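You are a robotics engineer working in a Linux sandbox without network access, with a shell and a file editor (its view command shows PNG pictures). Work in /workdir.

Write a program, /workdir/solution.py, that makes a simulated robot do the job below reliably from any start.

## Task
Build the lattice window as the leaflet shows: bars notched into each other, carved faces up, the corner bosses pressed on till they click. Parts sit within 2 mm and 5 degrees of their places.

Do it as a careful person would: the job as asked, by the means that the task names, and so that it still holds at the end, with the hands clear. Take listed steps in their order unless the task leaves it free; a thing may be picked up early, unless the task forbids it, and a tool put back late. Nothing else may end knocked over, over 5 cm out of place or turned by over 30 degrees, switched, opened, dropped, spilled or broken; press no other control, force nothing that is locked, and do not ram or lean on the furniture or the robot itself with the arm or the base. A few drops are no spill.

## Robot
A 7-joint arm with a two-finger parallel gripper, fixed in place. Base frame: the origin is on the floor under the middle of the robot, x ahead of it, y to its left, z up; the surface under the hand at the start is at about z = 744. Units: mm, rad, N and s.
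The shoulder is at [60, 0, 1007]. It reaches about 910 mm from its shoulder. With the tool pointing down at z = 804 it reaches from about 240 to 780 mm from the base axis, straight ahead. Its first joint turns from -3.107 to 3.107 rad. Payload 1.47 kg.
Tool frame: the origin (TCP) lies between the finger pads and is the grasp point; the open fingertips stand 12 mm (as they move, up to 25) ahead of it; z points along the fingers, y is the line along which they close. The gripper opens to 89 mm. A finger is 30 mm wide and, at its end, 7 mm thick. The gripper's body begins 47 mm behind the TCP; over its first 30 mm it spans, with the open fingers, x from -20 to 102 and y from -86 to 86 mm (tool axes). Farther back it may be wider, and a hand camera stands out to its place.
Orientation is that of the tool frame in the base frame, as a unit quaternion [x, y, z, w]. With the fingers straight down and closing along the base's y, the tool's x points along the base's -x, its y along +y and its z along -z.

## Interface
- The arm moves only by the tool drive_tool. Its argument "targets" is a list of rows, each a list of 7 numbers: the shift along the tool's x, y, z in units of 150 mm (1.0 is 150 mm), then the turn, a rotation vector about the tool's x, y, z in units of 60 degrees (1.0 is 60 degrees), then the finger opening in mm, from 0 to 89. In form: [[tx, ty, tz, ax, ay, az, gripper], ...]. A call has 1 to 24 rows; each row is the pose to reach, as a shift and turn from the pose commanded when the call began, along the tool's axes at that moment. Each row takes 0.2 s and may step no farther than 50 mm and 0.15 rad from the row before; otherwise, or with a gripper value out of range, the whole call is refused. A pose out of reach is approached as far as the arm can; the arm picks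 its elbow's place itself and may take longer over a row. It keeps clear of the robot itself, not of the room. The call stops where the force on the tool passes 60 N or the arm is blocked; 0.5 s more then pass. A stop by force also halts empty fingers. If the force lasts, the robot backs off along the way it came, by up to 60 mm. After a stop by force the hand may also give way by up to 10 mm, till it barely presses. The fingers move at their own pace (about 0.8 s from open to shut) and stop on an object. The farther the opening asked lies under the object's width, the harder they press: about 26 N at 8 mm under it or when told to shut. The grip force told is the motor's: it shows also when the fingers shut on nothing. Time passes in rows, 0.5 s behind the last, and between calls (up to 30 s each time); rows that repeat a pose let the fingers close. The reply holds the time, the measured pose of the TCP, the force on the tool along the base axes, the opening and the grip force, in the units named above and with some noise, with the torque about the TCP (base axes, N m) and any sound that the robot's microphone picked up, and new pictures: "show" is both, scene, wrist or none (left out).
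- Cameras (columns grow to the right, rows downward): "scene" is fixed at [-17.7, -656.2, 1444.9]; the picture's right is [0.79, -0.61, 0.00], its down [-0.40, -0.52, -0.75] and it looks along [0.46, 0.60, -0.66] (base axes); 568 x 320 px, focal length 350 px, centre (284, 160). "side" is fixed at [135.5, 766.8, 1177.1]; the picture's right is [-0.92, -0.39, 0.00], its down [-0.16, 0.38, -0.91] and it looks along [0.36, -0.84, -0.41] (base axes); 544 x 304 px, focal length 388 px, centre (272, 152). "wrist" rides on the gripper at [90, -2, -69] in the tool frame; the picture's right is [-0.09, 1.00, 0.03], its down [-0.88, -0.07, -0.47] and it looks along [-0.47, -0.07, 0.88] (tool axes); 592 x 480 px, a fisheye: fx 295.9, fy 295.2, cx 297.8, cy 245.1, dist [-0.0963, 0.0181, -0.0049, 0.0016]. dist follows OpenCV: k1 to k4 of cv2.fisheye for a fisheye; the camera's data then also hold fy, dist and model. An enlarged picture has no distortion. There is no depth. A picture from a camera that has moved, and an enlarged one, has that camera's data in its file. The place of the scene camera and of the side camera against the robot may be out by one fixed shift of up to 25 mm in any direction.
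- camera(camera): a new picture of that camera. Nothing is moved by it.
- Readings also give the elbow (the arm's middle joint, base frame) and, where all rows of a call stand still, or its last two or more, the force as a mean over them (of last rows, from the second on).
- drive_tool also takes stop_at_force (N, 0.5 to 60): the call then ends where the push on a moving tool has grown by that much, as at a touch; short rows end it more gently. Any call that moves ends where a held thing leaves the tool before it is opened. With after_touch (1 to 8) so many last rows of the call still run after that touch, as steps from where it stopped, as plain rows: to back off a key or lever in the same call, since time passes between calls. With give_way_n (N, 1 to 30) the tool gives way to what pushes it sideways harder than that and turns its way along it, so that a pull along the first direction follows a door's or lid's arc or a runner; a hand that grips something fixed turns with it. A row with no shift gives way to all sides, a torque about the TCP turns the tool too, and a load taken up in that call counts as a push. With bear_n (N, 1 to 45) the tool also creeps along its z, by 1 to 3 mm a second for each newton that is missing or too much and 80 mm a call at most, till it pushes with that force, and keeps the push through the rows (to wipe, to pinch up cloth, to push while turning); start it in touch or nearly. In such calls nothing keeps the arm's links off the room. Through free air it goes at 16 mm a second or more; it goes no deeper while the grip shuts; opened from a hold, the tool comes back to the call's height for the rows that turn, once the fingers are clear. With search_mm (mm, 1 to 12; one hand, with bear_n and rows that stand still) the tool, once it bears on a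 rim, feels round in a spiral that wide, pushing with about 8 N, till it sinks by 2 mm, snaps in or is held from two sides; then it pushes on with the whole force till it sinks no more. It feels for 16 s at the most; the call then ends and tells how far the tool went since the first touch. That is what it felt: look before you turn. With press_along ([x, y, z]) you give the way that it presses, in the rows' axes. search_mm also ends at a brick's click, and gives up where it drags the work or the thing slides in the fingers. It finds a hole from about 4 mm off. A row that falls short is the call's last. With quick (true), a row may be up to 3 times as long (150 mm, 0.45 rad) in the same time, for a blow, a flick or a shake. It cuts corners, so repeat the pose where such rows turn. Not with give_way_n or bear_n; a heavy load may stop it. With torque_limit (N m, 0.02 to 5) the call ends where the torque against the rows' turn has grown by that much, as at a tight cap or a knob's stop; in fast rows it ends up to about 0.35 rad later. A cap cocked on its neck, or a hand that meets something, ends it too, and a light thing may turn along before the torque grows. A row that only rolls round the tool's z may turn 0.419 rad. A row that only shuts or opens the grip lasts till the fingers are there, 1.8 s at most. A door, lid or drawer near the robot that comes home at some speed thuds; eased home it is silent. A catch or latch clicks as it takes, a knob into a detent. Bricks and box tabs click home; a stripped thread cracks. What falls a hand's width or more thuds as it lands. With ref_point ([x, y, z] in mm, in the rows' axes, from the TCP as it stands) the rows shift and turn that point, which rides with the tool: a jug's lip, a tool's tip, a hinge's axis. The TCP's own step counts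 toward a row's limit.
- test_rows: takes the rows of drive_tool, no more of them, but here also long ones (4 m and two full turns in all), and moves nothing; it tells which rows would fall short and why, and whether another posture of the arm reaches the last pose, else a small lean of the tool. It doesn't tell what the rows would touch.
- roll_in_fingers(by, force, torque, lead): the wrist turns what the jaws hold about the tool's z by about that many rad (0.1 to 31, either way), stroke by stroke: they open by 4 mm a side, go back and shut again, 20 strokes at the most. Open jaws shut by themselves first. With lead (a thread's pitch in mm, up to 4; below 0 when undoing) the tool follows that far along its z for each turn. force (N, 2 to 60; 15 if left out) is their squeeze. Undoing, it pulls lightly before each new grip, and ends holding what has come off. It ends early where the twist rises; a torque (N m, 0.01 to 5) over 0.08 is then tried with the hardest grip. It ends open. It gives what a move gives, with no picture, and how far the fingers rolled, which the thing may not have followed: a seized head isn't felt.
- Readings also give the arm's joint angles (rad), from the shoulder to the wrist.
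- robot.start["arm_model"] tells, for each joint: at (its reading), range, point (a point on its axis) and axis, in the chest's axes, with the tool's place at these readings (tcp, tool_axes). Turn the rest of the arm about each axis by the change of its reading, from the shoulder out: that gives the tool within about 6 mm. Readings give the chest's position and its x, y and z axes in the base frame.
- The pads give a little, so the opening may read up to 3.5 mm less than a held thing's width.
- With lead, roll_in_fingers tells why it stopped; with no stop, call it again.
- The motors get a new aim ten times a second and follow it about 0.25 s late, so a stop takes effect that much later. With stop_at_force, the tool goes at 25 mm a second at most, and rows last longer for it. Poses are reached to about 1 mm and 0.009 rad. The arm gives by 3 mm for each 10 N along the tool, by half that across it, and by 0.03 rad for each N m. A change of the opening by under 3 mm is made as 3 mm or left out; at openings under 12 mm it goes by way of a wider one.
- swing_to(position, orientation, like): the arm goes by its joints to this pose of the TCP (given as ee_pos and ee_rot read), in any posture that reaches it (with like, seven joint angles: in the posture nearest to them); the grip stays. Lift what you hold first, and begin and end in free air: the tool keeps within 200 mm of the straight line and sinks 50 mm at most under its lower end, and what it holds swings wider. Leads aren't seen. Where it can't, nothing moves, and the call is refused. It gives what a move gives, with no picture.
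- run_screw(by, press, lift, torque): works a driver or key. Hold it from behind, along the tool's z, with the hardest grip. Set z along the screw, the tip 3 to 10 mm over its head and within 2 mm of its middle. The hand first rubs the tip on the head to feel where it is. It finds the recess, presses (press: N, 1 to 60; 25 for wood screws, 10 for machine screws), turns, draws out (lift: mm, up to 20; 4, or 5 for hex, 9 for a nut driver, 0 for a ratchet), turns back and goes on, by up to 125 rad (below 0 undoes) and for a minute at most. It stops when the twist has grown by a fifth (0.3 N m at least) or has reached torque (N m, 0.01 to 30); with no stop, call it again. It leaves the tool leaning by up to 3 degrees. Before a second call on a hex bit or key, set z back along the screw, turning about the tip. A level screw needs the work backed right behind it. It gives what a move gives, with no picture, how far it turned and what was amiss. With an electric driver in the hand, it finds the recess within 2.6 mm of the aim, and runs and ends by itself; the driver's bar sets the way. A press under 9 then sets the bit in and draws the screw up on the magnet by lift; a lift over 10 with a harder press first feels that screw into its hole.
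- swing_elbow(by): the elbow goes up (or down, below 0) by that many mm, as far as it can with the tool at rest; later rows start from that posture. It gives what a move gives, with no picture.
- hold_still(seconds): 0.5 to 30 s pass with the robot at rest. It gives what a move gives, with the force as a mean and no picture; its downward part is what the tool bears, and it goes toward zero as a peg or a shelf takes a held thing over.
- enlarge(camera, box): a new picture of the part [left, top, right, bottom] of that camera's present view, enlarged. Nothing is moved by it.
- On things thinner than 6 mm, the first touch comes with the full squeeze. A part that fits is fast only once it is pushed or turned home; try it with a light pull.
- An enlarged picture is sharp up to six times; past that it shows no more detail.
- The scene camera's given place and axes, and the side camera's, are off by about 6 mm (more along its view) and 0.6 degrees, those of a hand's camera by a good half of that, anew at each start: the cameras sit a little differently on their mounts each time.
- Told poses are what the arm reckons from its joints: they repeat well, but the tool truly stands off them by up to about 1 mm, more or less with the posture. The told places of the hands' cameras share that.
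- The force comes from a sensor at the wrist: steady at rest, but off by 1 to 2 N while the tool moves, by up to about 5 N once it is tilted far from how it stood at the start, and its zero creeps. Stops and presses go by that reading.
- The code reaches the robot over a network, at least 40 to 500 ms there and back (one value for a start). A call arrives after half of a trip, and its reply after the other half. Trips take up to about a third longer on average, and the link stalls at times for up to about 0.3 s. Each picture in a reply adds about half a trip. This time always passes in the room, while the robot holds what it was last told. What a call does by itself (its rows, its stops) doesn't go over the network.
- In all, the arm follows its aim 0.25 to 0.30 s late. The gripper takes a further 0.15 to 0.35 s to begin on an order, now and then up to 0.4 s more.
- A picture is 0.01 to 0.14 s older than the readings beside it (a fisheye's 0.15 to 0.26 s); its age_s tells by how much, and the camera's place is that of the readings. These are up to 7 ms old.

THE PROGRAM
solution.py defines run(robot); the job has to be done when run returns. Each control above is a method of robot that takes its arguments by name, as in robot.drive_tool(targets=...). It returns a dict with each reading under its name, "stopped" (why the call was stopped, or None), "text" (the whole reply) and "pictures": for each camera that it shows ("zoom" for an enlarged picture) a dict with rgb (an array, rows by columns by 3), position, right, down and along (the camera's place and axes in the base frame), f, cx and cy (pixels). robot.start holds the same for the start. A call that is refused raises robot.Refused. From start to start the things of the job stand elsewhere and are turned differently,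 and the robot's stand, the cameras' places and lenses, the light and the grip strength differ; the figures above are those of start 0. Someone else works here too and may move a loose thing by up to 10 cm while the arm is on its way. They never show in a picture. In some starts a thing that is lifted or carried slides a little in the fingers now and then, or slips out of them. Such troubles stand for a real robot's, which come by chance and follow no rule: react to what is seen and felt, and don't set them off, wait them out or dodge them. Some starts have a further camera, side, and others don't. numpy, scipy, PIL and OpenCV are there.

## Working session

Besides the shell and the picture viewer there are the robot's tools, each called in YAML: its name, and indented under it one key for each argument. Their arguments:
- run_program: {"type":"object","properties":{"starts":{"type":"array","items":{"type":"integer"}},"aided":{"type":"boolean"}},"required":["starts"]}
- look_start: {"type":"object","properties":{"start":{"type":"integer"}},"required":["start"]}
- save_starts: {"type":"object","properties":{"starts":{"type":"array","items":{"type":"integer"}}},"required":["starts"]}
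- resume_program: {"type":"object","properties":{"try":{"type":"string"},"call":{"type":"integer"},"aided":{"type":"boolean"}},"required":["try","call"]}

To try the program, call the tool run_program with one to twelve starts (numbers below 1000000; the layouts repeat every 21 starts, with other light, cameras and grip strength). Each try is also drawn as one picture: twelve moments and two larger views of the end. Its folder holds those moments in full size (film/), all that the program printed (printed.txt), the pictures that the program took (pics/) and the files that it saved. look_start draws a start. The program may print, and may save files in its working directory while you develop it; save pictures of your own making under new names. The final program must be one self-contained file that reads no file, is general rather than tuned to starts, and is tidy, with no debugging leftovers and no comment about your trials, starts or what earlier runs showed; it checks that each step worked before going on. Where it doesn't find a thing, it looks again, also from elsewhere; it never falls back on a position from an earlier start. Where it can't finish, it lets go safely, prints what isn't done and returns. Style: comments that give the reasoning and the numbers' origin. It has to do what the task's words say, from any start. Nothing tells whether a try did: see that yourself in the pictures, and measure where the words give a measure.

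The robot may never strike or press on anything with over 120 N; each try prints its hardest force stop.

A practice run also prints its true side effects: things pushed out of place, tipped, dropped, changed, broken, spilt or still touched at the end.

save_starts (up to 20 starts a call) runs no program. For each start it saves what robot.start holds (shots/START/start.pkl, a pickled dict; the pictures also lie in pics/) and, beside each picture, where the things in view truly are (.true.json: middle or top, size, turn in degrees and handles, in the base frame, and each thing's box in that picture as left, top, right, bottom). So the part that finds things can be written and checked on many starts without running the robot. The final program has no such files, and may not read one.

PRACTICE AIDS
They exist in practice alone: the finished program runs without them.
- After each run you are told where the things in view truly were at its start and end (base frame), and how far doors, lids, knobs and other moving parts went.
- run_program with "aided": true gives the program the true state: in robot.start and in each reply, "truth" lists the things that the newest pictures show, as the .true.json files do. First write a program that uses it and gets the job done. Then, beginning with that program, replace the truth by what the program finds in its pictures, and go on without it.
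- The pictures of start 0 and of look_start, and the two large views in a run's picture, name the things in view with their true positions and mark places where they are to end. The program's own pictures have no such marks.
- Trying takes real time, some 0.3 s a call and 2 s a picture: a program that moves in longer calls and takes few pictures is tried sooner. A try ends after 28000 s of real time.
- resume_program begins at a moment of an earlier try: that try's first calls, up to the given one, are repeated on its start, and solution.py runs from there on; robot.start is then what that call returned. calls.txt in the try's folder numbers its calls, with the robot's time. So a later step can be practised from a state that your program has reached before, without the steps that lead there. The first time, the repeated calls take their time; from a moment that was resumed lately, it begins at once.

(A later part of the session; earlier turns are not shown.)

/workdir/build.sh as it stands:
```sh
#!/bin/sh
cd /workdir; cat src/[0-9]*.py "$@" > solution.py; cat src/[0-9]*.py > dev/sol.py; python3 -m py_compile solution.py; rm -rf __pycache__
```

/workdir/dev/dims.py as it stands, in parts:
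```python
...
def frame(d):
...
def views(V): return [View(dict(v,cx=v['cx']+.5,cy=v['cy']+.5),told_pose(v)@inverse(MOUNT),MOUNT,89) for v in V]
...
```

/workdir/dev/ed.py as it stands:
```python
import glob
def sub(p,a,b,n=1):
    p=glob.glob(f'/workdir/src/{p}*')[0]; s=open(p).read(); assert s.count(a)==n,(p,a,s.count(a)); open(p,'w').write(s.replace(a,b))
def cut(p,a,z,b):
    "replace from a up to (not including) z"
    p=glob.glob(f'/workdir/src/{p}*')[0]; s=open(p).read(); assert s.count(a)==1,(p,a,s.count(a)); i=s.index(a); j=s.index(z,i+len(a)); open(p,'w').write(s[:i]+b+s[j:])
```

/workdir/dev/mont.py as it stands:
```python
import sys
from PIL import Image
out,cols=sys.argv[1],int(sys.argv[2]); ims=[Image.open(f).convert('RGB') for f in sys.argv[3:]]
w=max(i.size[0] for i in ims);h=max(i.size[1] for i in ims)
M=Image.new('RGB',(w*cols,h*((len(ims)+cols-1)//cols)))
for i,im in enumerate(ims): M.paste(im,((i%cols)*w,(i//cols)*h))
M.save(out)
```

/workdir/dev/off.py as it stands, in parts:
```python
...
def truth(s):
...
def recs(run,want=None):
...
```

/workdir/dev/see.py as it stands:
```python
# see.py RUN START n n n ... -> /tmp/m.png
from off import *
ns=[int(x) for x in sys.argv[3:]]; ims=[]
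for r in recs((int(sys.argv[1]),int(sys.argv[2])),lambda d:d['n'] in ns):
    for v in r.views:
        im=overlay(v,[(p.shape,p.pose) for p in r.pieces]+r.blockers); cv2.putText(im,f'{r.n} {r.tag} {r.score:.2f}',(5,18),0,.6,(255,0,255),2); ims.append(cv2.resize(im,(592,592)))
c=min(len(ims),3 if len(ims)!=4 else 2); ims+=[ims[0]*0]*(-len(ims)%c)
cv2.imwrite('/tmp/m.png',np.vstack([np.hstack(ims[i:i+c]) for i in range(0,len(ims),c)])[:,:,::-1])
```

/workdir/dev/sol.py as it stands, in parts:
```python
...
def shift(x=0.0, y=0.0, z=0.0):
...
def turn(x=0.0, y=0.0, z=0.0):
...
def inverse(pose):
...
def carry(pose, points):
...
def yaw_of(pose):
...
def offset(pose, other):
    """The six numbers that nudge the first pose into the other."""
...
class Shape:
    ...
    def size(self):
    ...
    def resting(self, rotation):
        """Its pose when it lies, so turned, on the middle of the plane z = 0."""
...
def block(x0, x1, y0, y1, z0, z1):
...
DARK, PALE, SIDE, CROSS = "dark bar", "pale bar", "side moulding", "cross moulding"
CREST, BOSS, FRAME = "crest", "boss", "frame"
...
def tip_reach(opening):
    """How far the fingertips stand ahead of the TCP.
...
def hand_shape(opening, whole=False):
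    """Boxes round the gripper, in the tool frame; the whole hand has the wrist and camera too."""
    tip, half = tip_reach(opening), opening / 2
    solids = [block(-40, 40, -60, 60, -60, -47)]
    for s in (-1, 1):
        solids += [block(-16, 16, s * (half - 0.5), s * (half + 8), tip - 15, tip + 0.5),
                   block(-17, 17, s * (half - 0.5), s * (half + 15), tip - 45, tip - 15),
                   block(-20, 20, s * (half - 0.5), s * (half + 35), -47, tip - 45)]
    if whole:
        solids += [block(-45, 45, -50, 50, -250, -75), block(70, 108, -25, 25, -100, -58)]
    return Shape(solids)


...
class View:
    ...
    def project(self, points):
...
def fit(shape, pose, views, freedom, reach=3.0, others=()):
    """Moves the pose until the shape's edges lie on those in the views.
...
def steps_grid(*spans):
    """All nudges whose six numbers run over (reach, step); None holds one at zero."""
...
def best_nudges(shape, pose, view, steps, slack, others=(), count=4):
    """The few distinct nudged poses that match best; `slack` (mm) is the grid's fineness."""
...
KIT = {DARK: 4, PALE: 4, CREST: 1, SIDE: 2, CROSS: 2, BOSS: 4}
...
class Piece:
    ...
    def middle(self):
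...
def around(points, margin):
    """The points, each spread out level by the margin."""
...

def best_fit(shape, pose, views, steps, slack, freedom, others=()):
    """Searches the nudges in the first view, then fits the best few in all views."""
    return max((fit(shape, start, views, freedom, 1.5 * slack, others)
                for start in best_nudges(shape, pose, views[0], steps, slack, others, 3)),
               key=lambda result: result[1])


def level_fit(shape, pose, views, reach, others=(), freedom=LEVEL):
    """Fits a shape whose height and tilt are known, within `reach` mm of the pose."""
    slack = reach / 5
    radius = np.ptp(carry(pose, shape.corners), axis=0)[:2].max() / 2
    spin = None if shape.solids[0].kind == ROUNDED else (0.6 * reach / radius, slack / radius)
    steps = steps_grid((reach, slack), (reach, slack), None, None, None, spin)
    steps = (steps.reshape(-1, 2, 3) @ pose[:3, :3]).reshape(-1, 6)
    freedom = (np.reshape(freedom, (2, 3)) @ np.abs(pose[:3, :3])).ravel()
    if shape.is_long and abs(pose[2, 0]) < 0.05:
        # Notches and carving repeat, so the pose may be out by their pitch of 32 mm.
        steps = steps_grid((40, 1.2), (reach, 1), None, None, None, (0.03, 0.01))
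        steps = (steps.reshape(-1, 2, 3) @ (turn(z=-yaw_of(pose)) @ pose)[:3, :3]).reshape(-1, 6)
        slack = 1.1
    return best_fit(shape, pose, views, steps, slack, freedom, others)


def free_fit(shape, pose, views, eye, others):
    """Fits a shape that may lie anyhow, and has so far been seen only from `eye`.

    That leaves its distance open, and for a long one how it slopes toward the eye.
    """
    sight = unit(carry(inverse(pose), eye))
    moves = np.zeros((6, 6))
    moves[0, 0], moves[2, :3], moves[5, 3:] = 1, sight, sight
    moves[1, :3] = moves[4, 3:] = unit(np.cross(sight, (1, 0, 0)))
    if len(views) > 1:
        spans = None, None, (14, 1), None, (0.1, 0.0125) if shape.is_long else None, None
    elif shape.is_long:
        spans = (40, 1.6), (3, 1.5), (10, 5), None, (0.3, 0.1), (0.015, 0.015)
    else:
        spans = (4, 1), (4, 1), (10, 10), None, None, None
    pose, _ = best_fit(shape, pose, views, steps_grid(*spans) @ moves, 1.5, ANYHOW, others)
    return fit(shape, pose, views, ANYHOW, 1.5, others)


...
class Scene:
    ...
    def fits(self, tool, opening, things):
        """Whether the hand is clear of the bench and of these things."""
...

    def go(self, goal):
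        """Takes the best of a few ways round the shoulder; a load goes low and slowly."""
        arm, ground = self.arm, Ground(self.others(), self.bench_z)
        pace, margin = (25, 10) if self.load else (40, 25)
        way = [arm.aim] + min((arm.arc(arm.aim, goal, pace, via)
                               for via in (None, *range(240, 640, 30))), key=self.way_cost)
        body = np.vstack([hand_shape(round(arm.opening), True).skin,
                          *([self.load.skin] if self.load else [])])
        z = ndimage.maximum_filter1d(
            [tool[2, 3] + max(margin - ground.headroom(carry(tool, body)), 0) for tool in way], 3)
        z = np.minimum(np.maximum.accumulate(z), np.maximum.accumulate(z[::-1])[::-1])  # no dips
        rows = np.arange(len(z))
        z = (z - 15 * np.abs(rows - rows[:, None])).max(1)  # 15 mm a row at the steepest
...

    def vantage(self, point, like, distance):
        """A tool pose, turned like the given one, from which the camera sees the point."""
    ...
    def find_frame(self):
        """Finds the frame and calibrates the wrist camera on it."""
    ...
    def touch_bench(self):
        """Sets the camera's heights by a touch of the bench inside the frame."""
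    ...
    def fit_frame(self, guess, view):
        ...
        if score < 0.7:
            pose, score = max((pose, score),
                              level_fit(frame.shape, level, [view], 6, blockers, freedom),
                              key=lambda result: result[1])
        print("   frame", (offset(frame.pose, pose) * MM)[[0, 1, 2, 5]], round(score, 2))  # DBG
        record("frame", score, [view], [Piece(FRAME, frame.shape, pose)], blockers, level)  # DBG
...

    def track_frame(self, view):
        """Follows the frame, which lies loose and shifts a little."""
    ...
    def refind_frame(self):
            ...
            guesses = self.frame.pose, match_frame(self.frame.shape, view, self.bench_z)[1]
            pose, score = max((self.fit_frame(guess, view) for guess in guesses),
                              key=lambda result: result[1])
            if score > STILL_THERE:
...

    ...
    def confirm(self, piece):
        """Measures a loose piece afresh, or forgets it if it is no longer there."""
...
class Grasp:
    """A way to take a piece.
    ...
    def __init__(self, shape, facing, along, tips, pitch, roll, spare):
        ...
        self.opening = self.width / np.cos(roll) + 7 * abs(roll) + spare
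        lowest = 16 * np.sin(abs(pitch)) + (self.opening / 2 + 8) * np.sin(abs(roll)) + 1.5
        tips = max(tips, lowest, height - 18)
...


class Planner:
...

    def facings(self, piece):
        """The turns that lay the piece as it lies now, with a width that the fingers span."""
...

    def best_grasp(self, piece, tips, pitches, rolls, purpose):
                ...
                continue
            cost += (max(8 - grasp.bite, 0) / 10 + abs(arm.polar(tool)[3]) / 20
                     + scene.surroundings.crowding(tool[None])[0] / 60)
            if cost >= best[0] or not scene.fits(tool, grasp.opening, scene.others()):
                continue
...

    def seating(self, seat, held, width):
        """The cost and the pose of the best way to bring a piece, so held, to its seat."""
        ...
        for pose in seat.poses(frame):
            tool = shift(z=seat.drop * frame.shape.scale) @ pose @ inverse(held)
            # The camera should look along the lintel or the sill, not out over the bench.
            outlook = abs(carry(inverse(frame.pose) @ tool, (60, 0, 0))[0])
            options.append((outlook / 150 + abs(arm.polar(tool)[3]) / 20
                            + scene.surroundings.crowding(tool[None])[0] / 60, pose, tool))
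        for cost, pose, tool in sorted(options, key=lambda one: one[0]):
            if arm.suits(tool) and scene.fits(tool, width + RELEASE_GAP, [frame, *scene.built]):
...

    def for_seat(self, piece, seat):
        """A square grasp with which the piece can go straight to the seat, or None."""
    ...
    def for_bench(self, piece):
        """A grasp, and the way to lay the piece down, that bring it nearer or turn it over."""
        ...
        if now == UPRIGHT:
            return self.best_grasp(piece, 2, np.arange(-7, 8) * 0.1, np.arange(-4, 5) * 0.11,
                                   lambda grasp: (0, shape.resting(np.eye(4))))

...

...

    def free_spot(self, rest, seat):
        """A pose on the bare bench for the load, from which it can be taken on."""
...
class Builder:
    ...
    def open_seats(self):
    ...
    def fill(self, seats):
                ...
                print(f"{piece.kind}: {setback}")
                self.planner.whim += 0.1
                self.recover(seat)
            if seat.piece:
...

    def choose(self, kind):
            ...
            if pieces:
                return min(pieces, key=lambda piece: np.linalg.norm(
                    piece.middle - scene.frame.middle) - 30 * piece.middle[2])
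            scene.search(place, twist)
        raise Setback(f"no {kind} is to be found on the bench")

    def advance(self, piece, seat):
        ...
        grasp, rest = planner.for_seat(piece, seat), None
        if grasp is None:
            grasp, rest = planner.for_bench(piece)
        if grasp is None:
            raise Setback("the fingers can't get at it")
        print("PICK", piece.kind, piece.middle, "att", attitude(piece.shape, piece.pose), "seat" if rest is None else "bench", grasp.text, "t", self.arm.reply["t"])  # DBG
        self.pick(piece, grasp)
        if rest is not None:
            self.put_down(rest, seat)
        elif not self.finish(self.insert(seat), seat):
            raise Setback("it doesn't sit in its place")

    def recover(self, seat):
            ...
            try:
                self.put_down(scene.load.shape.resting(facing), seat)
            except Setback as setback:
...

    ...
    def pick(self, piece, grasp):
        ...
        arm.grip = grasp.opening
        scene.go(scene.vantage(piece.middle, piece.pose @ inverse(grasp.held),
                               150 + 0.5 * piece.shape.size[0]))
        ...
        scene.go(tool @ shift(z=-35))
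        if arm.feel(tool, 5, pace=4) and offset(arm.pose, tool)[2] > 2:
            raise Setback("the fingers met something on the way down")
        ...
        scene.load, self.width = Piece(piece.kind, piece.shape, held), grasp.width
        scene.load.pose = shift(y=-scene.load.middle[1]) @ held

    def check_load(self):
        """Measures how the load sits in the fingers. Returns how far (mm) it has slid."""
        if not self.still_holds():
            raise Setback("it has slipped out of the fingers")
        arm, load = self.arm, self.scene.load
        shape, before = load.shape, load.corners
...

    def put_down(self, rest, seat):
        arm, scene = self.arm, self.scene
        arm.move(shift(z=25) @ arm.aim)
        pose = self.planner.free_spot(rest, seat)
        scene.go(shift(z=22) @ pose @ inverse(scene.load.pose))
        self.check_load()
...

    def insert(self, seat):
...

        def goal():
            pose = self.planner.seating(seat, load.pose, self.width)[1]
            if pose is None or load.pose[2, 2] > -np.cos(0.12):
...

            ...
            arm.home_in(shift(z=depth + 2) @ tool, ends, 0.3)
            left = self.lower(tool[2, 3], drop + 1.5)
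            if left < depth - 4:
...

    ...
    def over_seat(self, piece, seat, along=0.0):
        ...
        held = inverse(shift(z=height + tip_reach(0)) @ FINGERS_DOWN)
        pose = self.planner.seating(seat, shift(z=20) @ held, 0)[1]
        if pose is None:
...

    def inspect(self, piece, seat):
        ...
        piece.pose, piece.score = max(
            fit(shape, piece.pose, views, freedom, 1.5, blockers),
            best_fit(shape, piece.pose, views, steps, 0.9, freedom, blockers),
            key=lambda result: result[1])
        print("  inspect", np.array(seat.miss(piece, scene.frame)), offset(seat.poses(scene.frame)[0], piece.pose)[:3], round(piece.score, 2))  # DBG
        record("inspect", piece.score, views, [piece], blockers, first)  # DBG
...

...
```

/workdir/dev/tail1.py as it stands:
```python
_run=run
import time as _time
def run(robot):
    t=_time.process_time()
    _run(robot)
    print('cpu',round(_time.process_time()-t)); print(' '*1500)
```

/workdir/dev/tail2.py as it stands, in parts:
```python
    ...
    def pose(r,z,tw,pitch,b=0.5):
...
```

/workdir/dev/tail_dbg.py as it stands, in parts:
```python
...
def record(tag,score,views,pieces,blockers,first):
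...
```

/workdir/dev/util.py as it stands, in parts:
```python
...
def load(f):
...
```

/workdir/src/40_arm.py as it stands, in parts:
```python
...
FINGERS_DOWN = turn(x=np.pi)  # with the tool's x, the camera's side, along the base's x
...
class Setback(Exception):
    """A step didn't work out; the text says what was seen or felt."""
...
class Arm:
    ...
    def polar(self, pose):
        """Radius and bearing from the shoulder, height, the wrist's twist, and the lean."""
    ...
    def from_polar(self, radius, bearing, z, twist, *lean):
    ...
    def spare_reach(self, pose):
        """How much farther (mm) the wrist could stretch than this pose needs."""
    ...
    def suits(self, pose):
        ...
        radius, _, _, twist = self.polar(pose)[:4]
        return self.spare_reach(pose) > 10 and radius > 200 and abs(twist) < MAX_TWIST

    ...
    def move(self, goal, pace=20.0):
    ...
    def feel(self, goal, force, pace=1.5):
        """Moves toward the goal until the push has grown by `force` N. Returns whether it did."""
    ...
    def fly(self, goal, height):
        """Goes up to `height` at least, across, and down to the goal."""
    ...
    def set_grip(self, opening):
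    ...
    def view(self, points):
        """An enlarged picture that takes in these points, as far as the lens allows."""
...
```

View /tmp/m1.png

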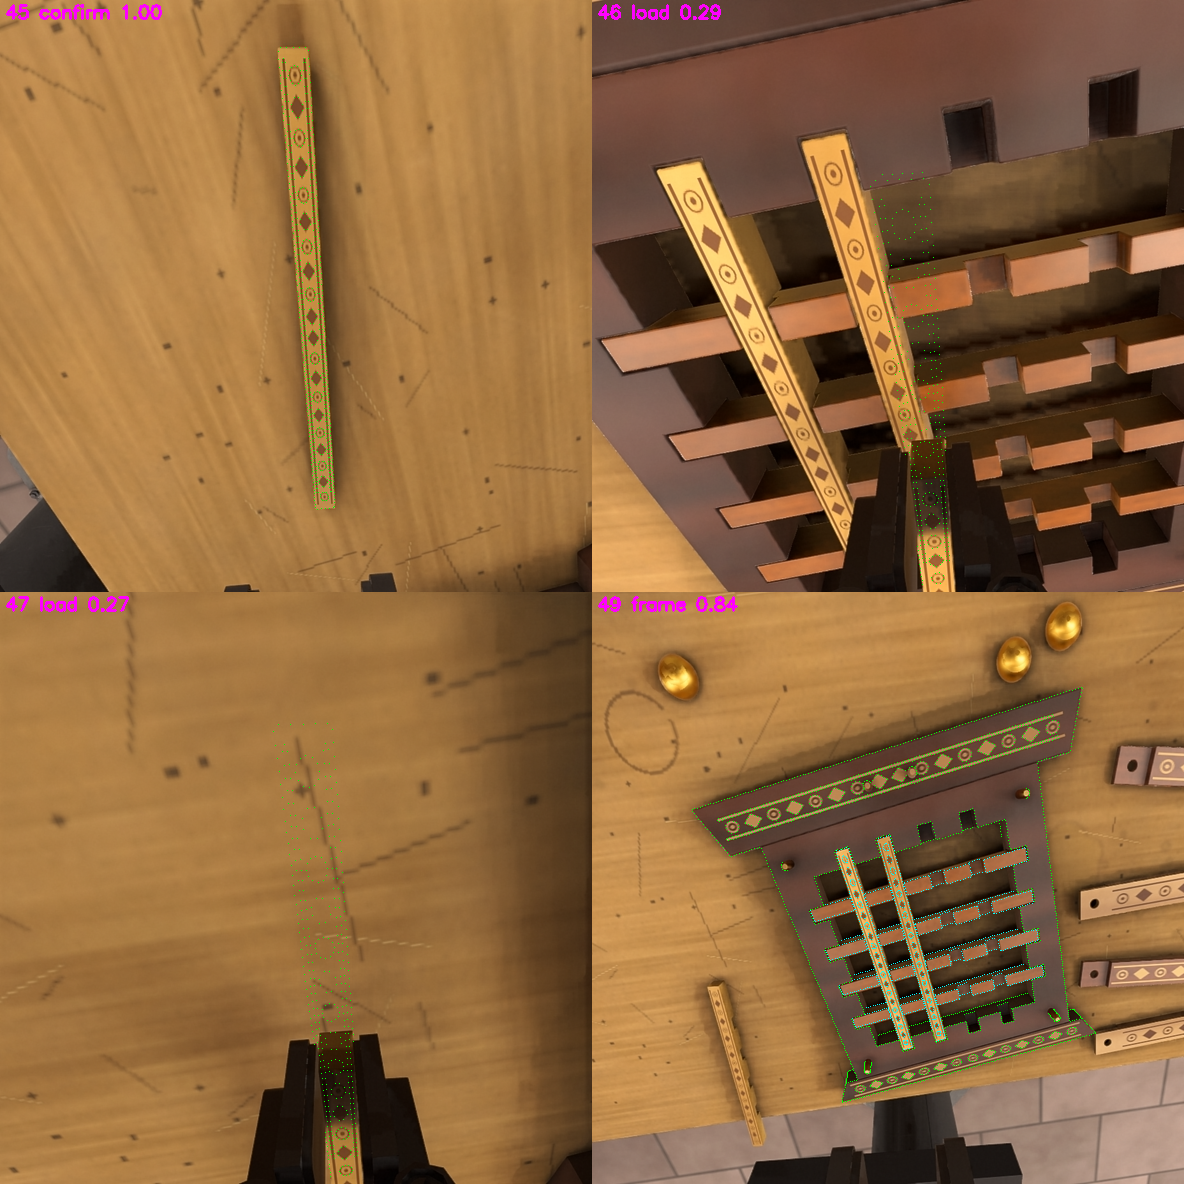

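```bash
cd /workdir/dev && sed -n '137p;158p' ../runs/015_start3/printed.txt; python3 see.py 15 3 $(sed -n '137p;158p' ../runs/015_start3/printed.txt | tr -d '#'); python3 mont.py /tmp/m2.png 1 /tmp/m.png ../runs/015_start3/film/05_280s.png; grep -n -A4 "PICK dark bar \[553" ../runs/015_start3/printed.txt | tail -5 | cut -c1-150
```

```text
   #8
   #18
198:PICK dark bar [553.26 191.36 742.4 ] att 0 seat along -30 pitch 0.00 roll 0.00 spare 12 bite 12.7 cost 0.67 twist 1.3 t 350.2
199-  confirm dark bar [553.26 191.36 742.4 ] [ 0.13 -0.07  0.   -3.3 ] 0.86
200-   #38
201-dark bar: the fingers met something on the way down
202-   frame [-0.34  0.01  0.1   0.09] 0.77
```

View /tmp/m2.png

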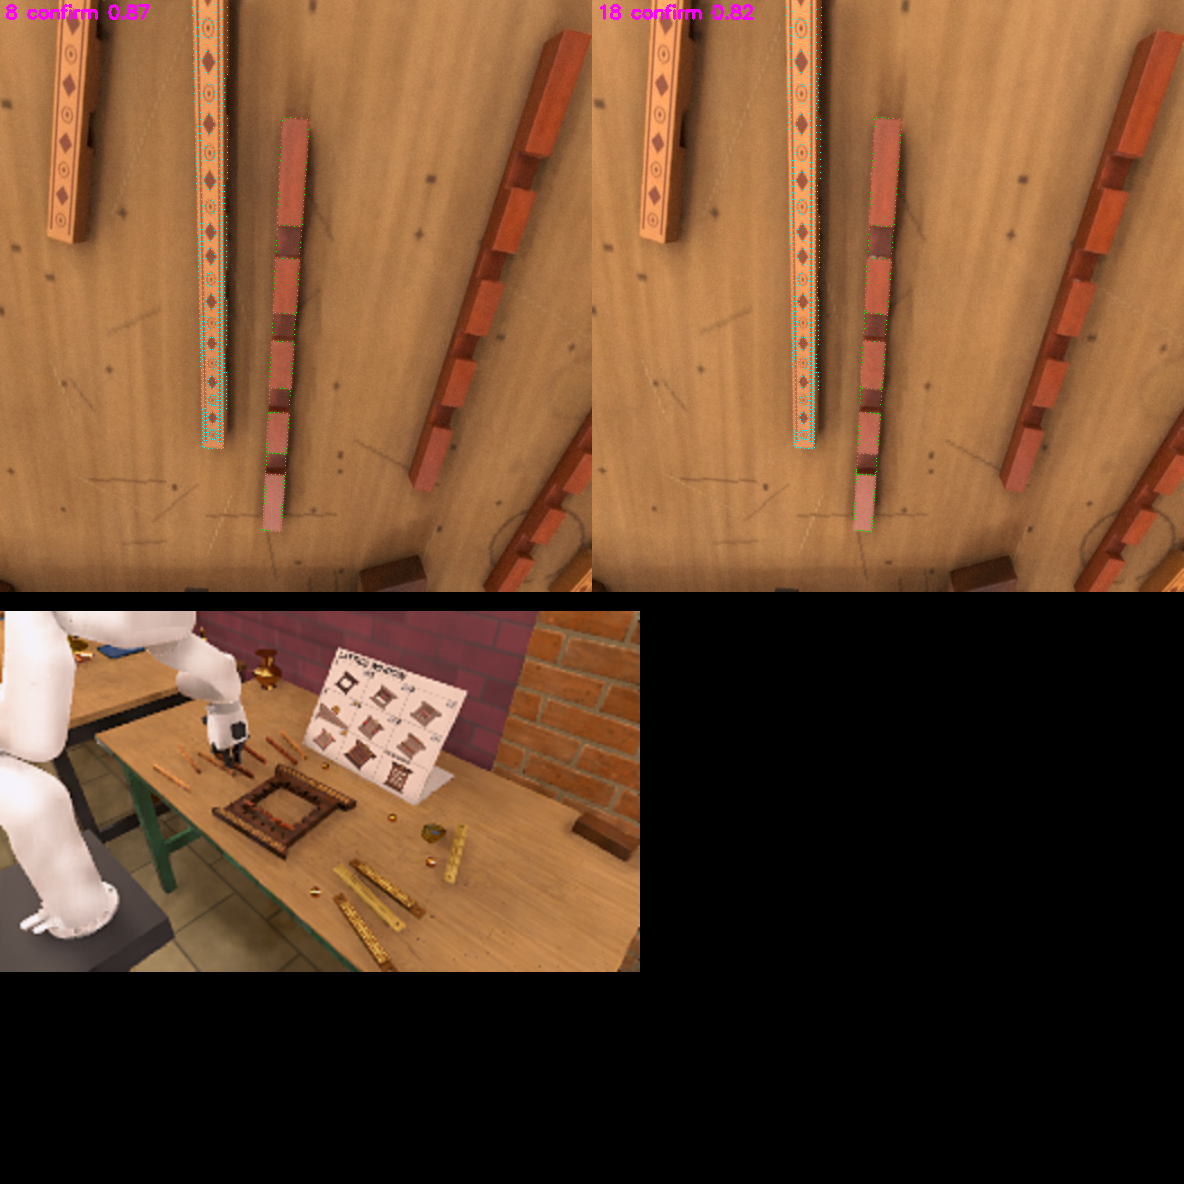

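```bash
cd /workdir && cat > dev/tail3.py <<'E'

def run(robot):
    b=Builder(robot); sc,arm=b.scene,b.arm
    sc.find_frame(); sc.touch_bench(); s=sc.frame.shape.scale
    for op in (22,):
      arm.set_grip(op)
      for gap in (22,19,17,15.5,14,12.5,11,9.5,8):
        # outer wall of the stile at x=-104
        T=sc.frame.pose@shift(-104*s-gap-arm.opening/2,0,tip_reach(op))@turn(z=np.pi/2)@FINGERS_DOWN
        arm.fly(shift(z=45)@T,sc.bench_z+70)
        sc.track_frame(arm.view(carry(arm.pose,[(-15,-80,40),(-15,80,40),(120,0,40)])))
        T=sc.frame.pose@shift(-104*s-gap-arm.opening/2,0,tip_reach(op))@turn(z=np.pi/2)@FINGERS_DOWN
        arm.move(shift(z=27)@T)
        t=arm.feel(shift(z=1.5)@T,2.5,pace=1)
        o=offset(T,arm.pose)
        print('GAP',op,arm.opening,gap,t,'depth',round(24*s+o[2],1),o[:2],arm.force)
        arm.move(shift(z=45)@T)
    arm.move(shift(z=150)@T)
    for op in (22,60):
        arm.set_grip(op); v=arm.view(carry(arm.pose,around((0,0,0),55))); record('hand',0,[v],[sc.frame],[],T)
E
./build.sh dev/tail_dbg.py dev/tail3.py
```

```text
(no output)
```

run_program:
  starts: [0]
  aided: true

```text
start 0: the program ran to its end; ended at 181 s after 99 calls; force stops 0; side effects: none; picture: runs/016_start0/film.png
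truly, at the start (base frame, mm): dark lattice bar middle [369.0, 274.0, 752.0], turned -107.0 degrees; pale lattice bar middle [432.0, 257.0, 752.0], turned 87.0 degrees; dark lattice bar middle [556.0, 108.0, 752.0], turned 8.0 degrees; pale lattice bar middle [507.0, 264.0, 752.0], turned -88.0 degrees; dark lattice bar middle [551.0, 304.0, 752.0], turned 88.0 degrees; pale lattice bar middle [474.0, 234.0, 752.0], turned -86.0 degrees; dark lattice bar middle [745.0, 235.0, 752.0], turned -43.0 degrees; pale lattice bar middle [661.0, 228.0, 752.0], turned -73.0 degrees; side moulding middle [331.0, -368.0, 750.0], turned 84.0 degrees; cross moulding middle [388.0, -378.0, 750.0], turned -103.0 degrees; side moulding middle [464.0, -333.0, 750.0], turned -101.0 degrees; cross moulding middle [504.0, -371.0, 750.0], turned -99.0 degrees; peacock crest middle [566.0, -452.0, 751.0], turned -179.0 degrees; corner boss middle [524.0, -507.0, 752.0], turned 175.0 degrees; corner boss middle [687.0, -31.0, 752.0], turned 81.0 degrees; corner boss middle [612.0, -311.0, 752.0], turned -23.0 degrees
truly, at the end (base frame, mm): dark lattice bar middle [369.0, 274.0, 752.0], turned -107.0 degrees; pale lattice bar middle [432.0, 257.0, 752.0], turned 87.0 degrees; dark lattice bar middle [556.0, 108.0, 752.0], turned 8.0 degrees; pale lattice bar middle [507.0, 264.0, 752.0], turned -88.0 degrees; dark lattice bar middle [551.0, 304.0, 752.0], turned 88.0 degrees; pale lattice bar middle [474.0, 234.0, 752.0], turned -86.0 degrees; dark lattice bar middle [745.0, 235.0, 752.0], turned -43.0 degrees; pale lattice bar middle [661.0, 228.0, 752.0], turned -73.0 degrees; side moulding middle [331.0, -368.0, 750.0], turned 84.0 degrees; cross moulding middle [388.0, -378.0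, 750.0], turned -103.0 degrees; side moulding middle [464.0, -333.0, 750.0], turned -101.0 degrees; cross moulding middle [504.0, -371.0, 750.0], turned -99.0 degrees; peacock crest middle [566.0, -452.0, 751.0], turned -179.0 degrees; corner boss middle [524.0, -507.0, 752.0], turned 175.0 degrees; corner boss middle [687.0, -31.0, 752.0], turned 81.0 degrees; corner boss middle [612.0, -311.0, 752.0], turned -23.0 degrees
frame [468.16 -63.97 739.87] 0.8572670235381776
  cal [-1.36  1.37 -0.41] 0.88
  cal [ 1.5  -1.38  0.79] 0.91
  cal [5.37 1.68 0.84] 0.93
  cal [ 4.57 -1.39  1.78] 0.92
  cal [-1.11 -0.14  1.7 ] 0.87
  cal [ 0.19  4.47 -0.43] 0.92
  cal [3.14 5.26 1.38] 0.93
  cal [-1.21  5.1   1.86] 0.92
calibrated [469.98 -65.82 744.03] -1.629 0.9832 [ 3.07 -1.55 -0.98 -2.08 -1.3  -3.71] [0.1  0.06 0.07]
touch 0.17 [-0.2  0.1 -0.1]
   frame [ 0.05  0.67 -0.06 -0.65] 0.81
   #1
GAP 22 22.8 22 True depth 15.9 [ 0.63 -0.04] [-0.6 -0.3  0.4]
   frame [-0.02 -0.17 -0.   -0.2 ] 0.79
   #2
GAP 22 22.8 19 True depth 16.4 [ 0.45 -0.1 ] [-0.5 -0.4  0.8]
   frame [-0.02 -0.01  0.08 -0.11] 0.8
   #3
GAP 22 22.8 17 False depth 22.6 [0.17 0.04] [ 0.1 -0.1  0. ]
   frame [-0.13  0.22 -0.01 -0.31] 0.82
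   #4
GAP 22 22.8 15.5 False depth 22.2 [0.3  0.15] [ 0.  -0.1 -0.2]
   frame [ 0.11 -0.01 -0.12  0.05] 0.79
   #5
GAP 22 22.8 14 False depth 22.3 [-0.18  0.37] [-0.2  0.4  0.2]
   frame [ 0.11 -0.23 -0.09  0.52] 0.81
   #6
GAP 22 22.8 12.5 True depth 7.8 [-0.04 -0.42] [0.  0.  0.3]
   frame [ 0.15 -0.01  0.26 -0.2 ] 0.83
   #7
GAP 22 22.8 11 True depth 7.8 [0.37 0.  ] [-0.3  0.1  0.1]
   frame [-0.08 -0.05 -0.2  -0.14] 0.81
   #8
GAP 22 22.8 9.5 True depth 7.8 [ 0.78 -0.04] [-0.2 -0.1  0.4]
   frame [-0.08  0.07  0.09  0.07] 0.83
   #9
GAP 22 22.8 8 True depth 7.9 [0.12 0.17] [ 0.  -0.1  0.3]
   #10
   #11
```

```bash
cd /workdir/dev && python3 - <<'E'
from ed import *
cut('20','''        solids += [block(-16, 16, s * (half - 0.5)''','''    if whole''','''        solids += [block(-16, 16, s * (half - 0.5), s * (half + 8), tip - 7, tip + 0.5),
                   block(-16, 16, s * (half - 0.5), s * (half + 14.5), tip - 35, tip - 7),
                   block(-20, 20, s * (half - 0.5), s * (half + 35), -47, tip - 35)]
''')
E
cd .. && ./build.sh dev/tail_dbg.py dev/tail1.py && cd dev && python3 - <<'E'
from off import *
ims=[]
for r in recs((16,0),lambda d:d['tag']=='hand'):
    v=r.views[0]; im=np.uint8(255*(v.rgb/255.)**.55)
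    for so in v.hand.solids:
        u=v.project(carry(v.tool,so.rings)).astype(np.int32)
        cv2.polylines(im,list(u)+list(u.transpose(1,0,2)),True,(0,255,0))
    ims.append(im)
cv2.imwrite('/tmp/m.png',np.hstack(ims)[:,:,::-1])
E
```

```text
Traceback (most recent call last):
  File "<stdin>", line 7, in <module>
cv2.error: OpenCV(4.12.0) /io/opencv/modules/imgproc/src/drawing.cpp:2458: error: (-215:Assertion failed) p.checkVector(2, CV_32S) >= 0 in function 'polylines'
```

View /tmp/m.png

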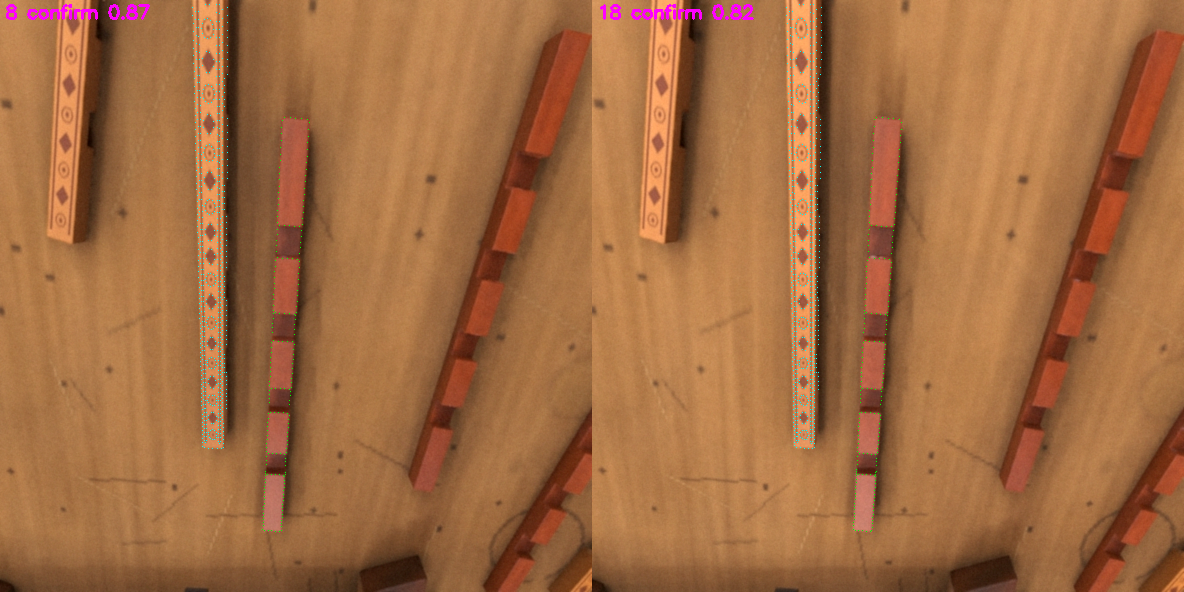

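```bash
cd /workdir/dev && python3 - <<'E'
from off import *
ims=[]
for r in recs((16,0),lambda d:d['tag']=='hand'):
    v=r.views[0]; im=np.uint8(255*(v.rgb/255.)**.55)
    for so in v.hand.solids:
        u=v.project(carry(v.tool,so.rings)).astype(np.int32)
        cv2.polylines(im,[np.ascontiguousarray(x) for x in list(u)+list(u.transpose(1,0,2))],True,(0,255,0))
    ims.append(im)
cv2.imwrite('/tmp/m.png',np.hstack(ims)[:,:,::-1])
E
```

```text
(no output)
```

View /tmp/m.png

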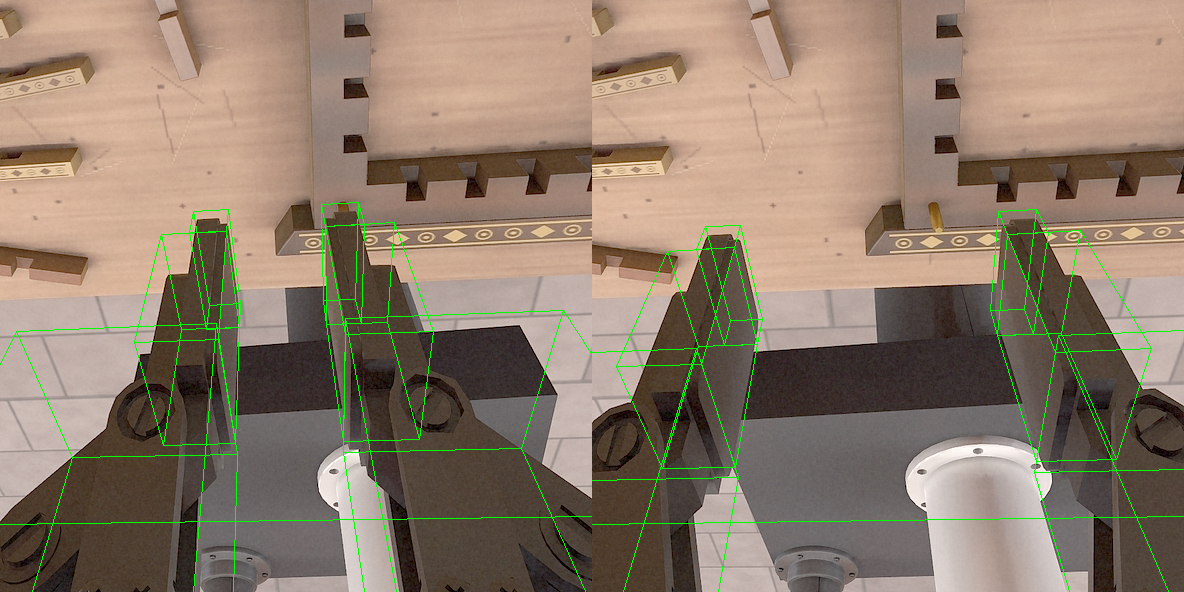

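```bash
cd /workdir/dev && python3 - <<'E'
from ed import *
cut('20','''        solids += [block(-16, 16, s * (half - 0.5)''','''    if whole''','''        solids += [block(-16, 16, s * (half - 0.5), s * (half + 8), tip - 40, tip + 0.5),
                   block(-12, 12, s * (half + 7), s * (half + 14.5), tip - 40, tip - 7),
                   block(-20, 20, s * (half - 0.5), s * (half + 35), -47, tip - 40)]
''')
sub('20','''    """Boxes round the gripper, in the tool frame; the whole hand has the wrist and camera too."""
''','''    """Boxes round the gripper, in the tool frame; the whole hand has the wrist and camera too.

    By touch, a finger steps from 7 to 14 mm thick at 7.8 mm behind its tip.
    """
''')
# aliasing
cut('50','''    return max((fit(shape, start, views, freedom, 1.5 * slack, others)''','''def level_fit''','''    return best_of(fit(shape, start, views, freedom, 1.5 * slack, others)
                   for start in best_nudges(shape, pose, views[0], steps, slack, others, 3))


def slide_fit(shape, result, views, freedom, others):
    """Notches and carving repeat, so a long piece is tried at whole pitches from a fit."""
    pitches = (32, 16.8) if shape.size[1] < shape.size[2] else (36.5,)  # a bar's, a moulding's
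    for _ in range(5):
        slid = best_of(fit(shape, result[0] @ shift(side * pitch * shape.scale), views, freedom,
                           1.5, others) for pitch in pitches for side in (-1, 1))
        if slid[1] <= result[1]:
            break
        result = slid
    return result


''')
sub('50','''def best_fit(''','''def best_of(fits):
    return max(fits, key=lambda pose_and_score: pose_and_score[1])


def best_fit(''')
cut('50','''        # Notches and carving repeat, so the pose may be out''','''def free_fit''','''        steps = steps_grid((40, 1.2), (reach, 1), None, None, None, (0.03, 0.01))
        steps = (steps.reshape(-1, 2, 3) @ (turn(z=-yaw_of(pose)) @ pose)[:3, :3]).reshape(-1, 6)
        result = best_fit(shape, pose, views, steps, 1.1, freedom, others)
        return slide_fit(shape, result, views, freedom, others) if result[1] > 0.3 else result
    return best_fit(shape, pose, views, steps, slack, freedom, others)


''')
sub('60','''            pose, score = max((pose, score),
                              level_fit(frame.shape, level, [view], 6, blockers, freedom),
                              key=lambda result: result[1])
''','''            pose, score = best_of([(pose, score),
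                                   level_fit(frame.shape, level, [view], 6, blockers, freedom)])
''')
sub('60','''max((self.fit_frame(guess, view) for guess in guesses),
                              key=lambda result: result[1])''','''best_of(self.fit_frame(guess, view) for guess in guesses)''')
sub('70','''max(
            fit(shape, piece.pose, views, freedom, 1.5, blockers),
            best_fit(shape, piece.pose, views, steps, 0.9, freedom, blockers),
            key=lambda result: result[1])''','''best_of(
            [fit(shape, piece.pose, views, freedom, 1.5, blockers),
             best_fit(shape, piece.pose, views, steps, 0.9, freedom, blockers)])''')
sub('65','np.arange(-7, 8) * 0.1, np.arange(-4, 5) * 0.11','np.arange(-9, 10) * 0.1, np.arange(-7, 8) * 0.09')
E
cd .. && ./build.sh dev/tail_dbg.py dev/tail1.py && cd dev && cat > fake.py <<'E'
from off import *
NAMES={'dark lattice bar':DARK,'pale lattice bar':PALE,'side moulding':SIDE,'cross moulding':CROSS,'peacock crest':CREST,'corner boss':BOSS}
class FakeRobot:
    def __init__(s,n): s.start=pickle.load(open(f'/workdir/shots/{n}/start.pkl','rb'))
    def camera(s,camera): return s.start
    def test_rows(s,targets): return {'text':''}
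class NoRoom:
    def crowding(s,t): return np.zeros(len(t))
    def room(s,p): return np.full(p.shape[:-1],500.)
    def from_edge(s,p): return p[...,0]-280
def fake(n):
    b=Builder(FakeRobot(n)); sc=b.scene; th=truth(n)
    scale=max(max(t['size']) for t in th if 'moulding' in t['name'])/200
    for S in sc.shapes.values(): S.scale=scale
    sc.bench_z=np.mean([t['centre'][2]-8*scale for t in th if 'bar' in t['name']]); sc.surroundings=NoRoom()
    sc.frame=Piece(FRAME,sc.shapes[FRAME],shift(250,0,sc.bench_z-100))
    sc.loose=[Piece(NAMES[t['name']],sc.shapes[NAMES[t['name']]],shift(*t['centre'][:2],sc.bench_z)@turn(z=np.radians(t['turn']))) for t in th if t['name'] in NAMES]
    return b
E
python3 -c "
from fake import *
print(truth(9)[0])"
```

```text
{'name': 'dark lattice bar', 'centre': [560.0, -251.0, 742.0], 'size': [166.0, 10.0, 15.0], 'yaw': -89.0, 'tilt': 0, 'foot_top_z': [734.0, 749.0], 'box': [306, 203, 340, 247]}
```

```bash
cd /workdir/dev && sed -i "s/t\['turn'\]/t['yaw']/" fake.py && cat > t9.py <<'E'
from fake import *
for n in list(range(20))+[41]*0:
    b=fake(n); sc=b.scene; sc.frame.pose=shift(500,0,sc.bench_z-60); o=[]
    for kind in KIT:
        seat=[s for s in b.seats if s.kind==kind][0]
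        for p in sorted([p for p in sc.loose if p.kind==kind],key=lambda p:np.linalg.norm(p.middle-sc.frame.middle)):
            t=time.time(); g=b.planner.for_seat(p,seat)
            if g is None:
                g=b.planner.for_bench(p)[0]
                if g is None or abs(g.roll)>.1 or g.bite<5: o.append(f"{kind} r{np.hypot(p.middle[0]-60,p.middle[1]):.0f} {g and g.text.split(' cost')[0]} {time.time()-t:.0f}s")
            elif 'spare 5' in g.text: o.append(kind+' tight')
            sc.loose.remove(p)
    print(n,' | '.join(o),flush=True)
E
timeout 570 python3 t9.py
```

```text
0 
1 
2 
3 
4 
5 boss r795 along 10 pitch -0.40 roll 0.00 spare 12 bite 4.4 1s
6 
7 
8 
9 dark bar r834 None 4s | boss r795 along 10 pitch -0.40 roll 0.00 spare 12 bite 4.6 1s
10 
11 
12 
13 boss r808 along 10 pitch -0.50 roll 0.00 spare 12 bite 4.9 1s | boss r784 along 5 pitch -0.30 roll 0.00 spare 12 bite 4.6 0s
14 
15 
16 dark bar r798 along -24 pitch -0.40 roll -0.18 spare 12 bite 7.1 1s
17 
18 
19 
```

```bash
cd /workdir/dev && cat > t10.py <<'E'
from fake import *
b=fake(9); sc=b.scene; arm=b.arm; print(arm.span,arm.hand_length,arm.hand_offset,arm.shoulder)
for th in np.arange(0,1.3,.15):
    r=np.arange(600,1000); print(round(th,2),r[[arm.spare_reach(arm.from_polar(x,0,sc.bench_z+2,0,0,-th)@shift(z=-25))>10 for x in r]].max(),end=' | ')
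p=[p for p in sc.loose if p.kind==DARK and p.middle[0]>790][0]
print()
for f in b.planner.facings(p):
  for along in (-75,75):
    for roll in (.36,.45,.54,-.36,-.45,-.54):
      for pitch in (0,):
        g=Grasp(p.shape,f,along,2,pitch,roll,5); T=p.pose@inverse(g.held)
        if arm.spare_reach(T)>-10: print(along,roll,round(arm.spare_reach(T)),round(g.bite,1),round(g.opening),arm.polar(T)[3].round(1),sc.fits(T,g.opening,[]),sc.fits(T,g.opening,[p]))
E
python3 t10.py
```

```text
648.7722415063857 246.80114999999998 76.02751053847219 [  60.1    0.1 1007.1]
0.0 714 | 0.15 754 | 0.3 790 | 0.45 822 | 0.6 848 | 0.75 867 | 0.9 878 | 1.05 879 | 1.2 871 | 
-75 -0.54 -3 1.8 20 1.8 True True
75 -0.45 6 3.8 19 1.6 True True
75 -0.54 23 1.8 20 1.6 True True
-75 0.45 6 3.8 19 -1.5 True True
-75 0.54 23 1.8 20 -1.5 True True
75 0.54 -3 1.8 20 -1.3 True True
```

```bash
cd /workdir/dev && python3 - <<'E'
from ed import *
sub('65','np.sin(abs(roll)) + 1.5','np.sin(abs(roll)) + 1')
sub('65','np.arange(-7, 8) * 0.09','np.arange(-10, 11) * 0.06')
sub('40','self.spare_reach(pose) > 10 and radius','self.spare_reach(pose) > 5 and radius')
sub('65','''            cost += (max(8 - grasp.bite, 0) / 10 + abs(arm.polar(tool)[3]) / 20
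                     + scene.surroundings.crowding(tool[None])[0] / 60)
''','''            cost += max(8 - grasp.bite, 0) / 10 + self.strain(tool)
''')
sub('65','''            options.append((outlook / 150 + abs(arm.polar(tool)[3]) / 20
                            + scene.surroundings.crowding(tool[None])[0] / 60, pose, tool))
''','''            options.append((outlook / 150 + self.strain(tool), pose, tool))
''')
sub('65','''    def facings(self''','''    def strain(self, tool):
        """What speaks against a pose: a twisted wrist, a stretched arm, tall things near."""
        return (abs(self.arm.polar(tool)[3]) / 20 + max(15 - self.arm.spare_reach(tool), 0) / 25
                + self.scene.surroundings.crowding(tool[None])[0] / 60)

    def facings(self''')
sub('65','def seating(self, seat, held, width):','def seating(self, seat, held, width, slack=0.0):')
sub('65','shift(z=seat.drop * frame.shape.scale) @','shift(z=seat.drop * frame.shape.scale + slack) @')
sub('70','self.planner.seating(seat, load.pose, self.width)[1]','self.planner.seating(seat, load.pose, self.width - 2, slack=3)[1]')
sub('70','self.planner.seating(seat, shift(z=20) @ held, 0)[1]','self.planner.seating(seat, held, 0, slack=20)[1]')
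sub('70','drop + 1.5)','drop + 3)')
cut('70','''        scene.go(scene.vantage(piece.middle, piece.pose''','''        if arm.feel(tool, 5''','''        planned, tool = piece.middle, piece.pose @ inverse(grasp.held)
        # It is looked at as a whole, and again at the last moment: someone may move it.
        for pose in (scene.vantage(planned, tool, 150 + 0.5 * piece.shape.size[0]),
                     tool @ shift(z=-35)):
            scene.go(pose)
            if not scene.confirm(piece) or np.linalg.norm(piece.middle - planned) > 6:
                raise Setback("it is no longer where it lay")
        tool = piece.pose @ inverse(grasp.held)
        arm.move(tool @ shift(z=-25))
''')
sub('70','''        scene.load.pose = shift(y=-scene.load.middle[1]) @ held
''','''        scene.load.pose = shift(y=-scene.load.middle[1]) @ held
        try:
            self.check_load()
        except Setback:
            scene.load = None  # it is left lying, since its ends might reach anywhere
            raise
''')
sub('60','''    def go(self, goal):''','''    def go(self, goal, wary=False):''')
sub('60','''        pace, margin = (25, 10) if self.load else (40, 25)
''','''        pace, margin = (25, 50 if wary else 10) if self.load else (40, 25)
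''')
sub('70','def put_down(self, rest, seat):','def put_down(self, rest, seat, wary=False):')
sub('70','scene.go(shift(z=22) @ pose @ inverse(scene.load.pose))','scene.go(shift(z=50 if wary else 22) @ pose @ inverse(scene.load.pose), wary)')
sub('70','self.put_down(scene.load.shape.resting(facing), seat)','self.put_down(scene.load.shape.resting(facing), seat, wary=True)')
# choose: pieces that gave trouble come later; neighbours are moved aside
sub('50','''pose, score

    @property
    def middle''','''pose, score
        self.setbacks = 0

    @property
    def middle''')
sub('70','''                self.planner.whim += 0.1
''','''                piece.setbacks += 1
                self.planner.whim += 0.1
''')
sub('70','''                return min(pieces, key=lambda piece: np.linalg.norm(
                    piece.middle - scene.frame.middle) - 30 * piece.middle[2])
''','''                return min(pieces, key=lambda piece: 100 * piece.setbacks - 30 * piece.middle[2]
                           + np.linalg.norm(piece.middle - scene.frame.middle))
''')
sub('70','''        if grasp is None:
            grasp, rest = planner.for_bench(piece)
        if grasp is None:
            raise Setback("the fingers can't get at it")
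''','''        # If the piece is hemmed in, a neighbour is laid aside.
        movable = [piece] + [other for other in scene.loose
                             if other is not piece and other.gap(piece.skin).min() < 20]
        while grasp is None:
            if not movable:
                raise Setback("the fingers can't get at it")
            piece = movable.pop(0)
            grasp, rest = planner.for_bench(piece)
''')
sub('70','''            self.put_down(rest, seat)
''','''            self.put_down(rest)
''')
sub('70','def put_down(self, rest, seat, wary=False):','def put_down(self, rest, wary=False):')
sub('70','resting(facing), seat, wary=True)','resting(facing), wary=True)')
sub('70','''        pose = self.planner.free_spot(rest, seat)
''','''        seat = next(seat for seat in self.open_seats() if seat.kind == scene.load.kind)
        pose = self.planner.free_spot(rest, seat)
''')
E
cd .. && ./build.sh dev/tail_dbg.py dev/tail1.py && cd dev && sed -i 's/list(range(20))+\[41\]\*0/map(int,sys.argv[1:])/' t9.py && python3 t9.py 9 30 8 29 16 37 3; head -3 ../runs/015_start9/printed.txt; python3 mont.py /tmp/m.png 2 $(ls ../runs/015_start9/pics/*zoom.png | head -2)
```

```text
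9 dark bar r834 along -15 pitch 0.00 roll 0.48 spare 5 bite 3.6 5s | boss r795 along 10 pitch -0.40 roll 0.00 spare 12 bite 4.8 1s
30 dark bar r834 along -15 pitch 0.00 roll 0.48 spare 5 bite 3.6 5s | boss r795 along 10 pitch -0.40 roll 0.00 spare 12 bite 4.8 1s
8 
29 
16 dark bar r798 along 0 pitch -0.40 roll -0.24 spare 12 bite 6.3 1s
37 dark bar r798 along 0 pitch -0.40 roll -0.24 spare 12 bite 6.3 1s
3 
frame [514.21  20.31 742.68] 0.41504631945650666
frame [514.1   13.74 744.78] 0.8091051054002107
  cal [-6.56  1.53 -1.58] 0.9
```

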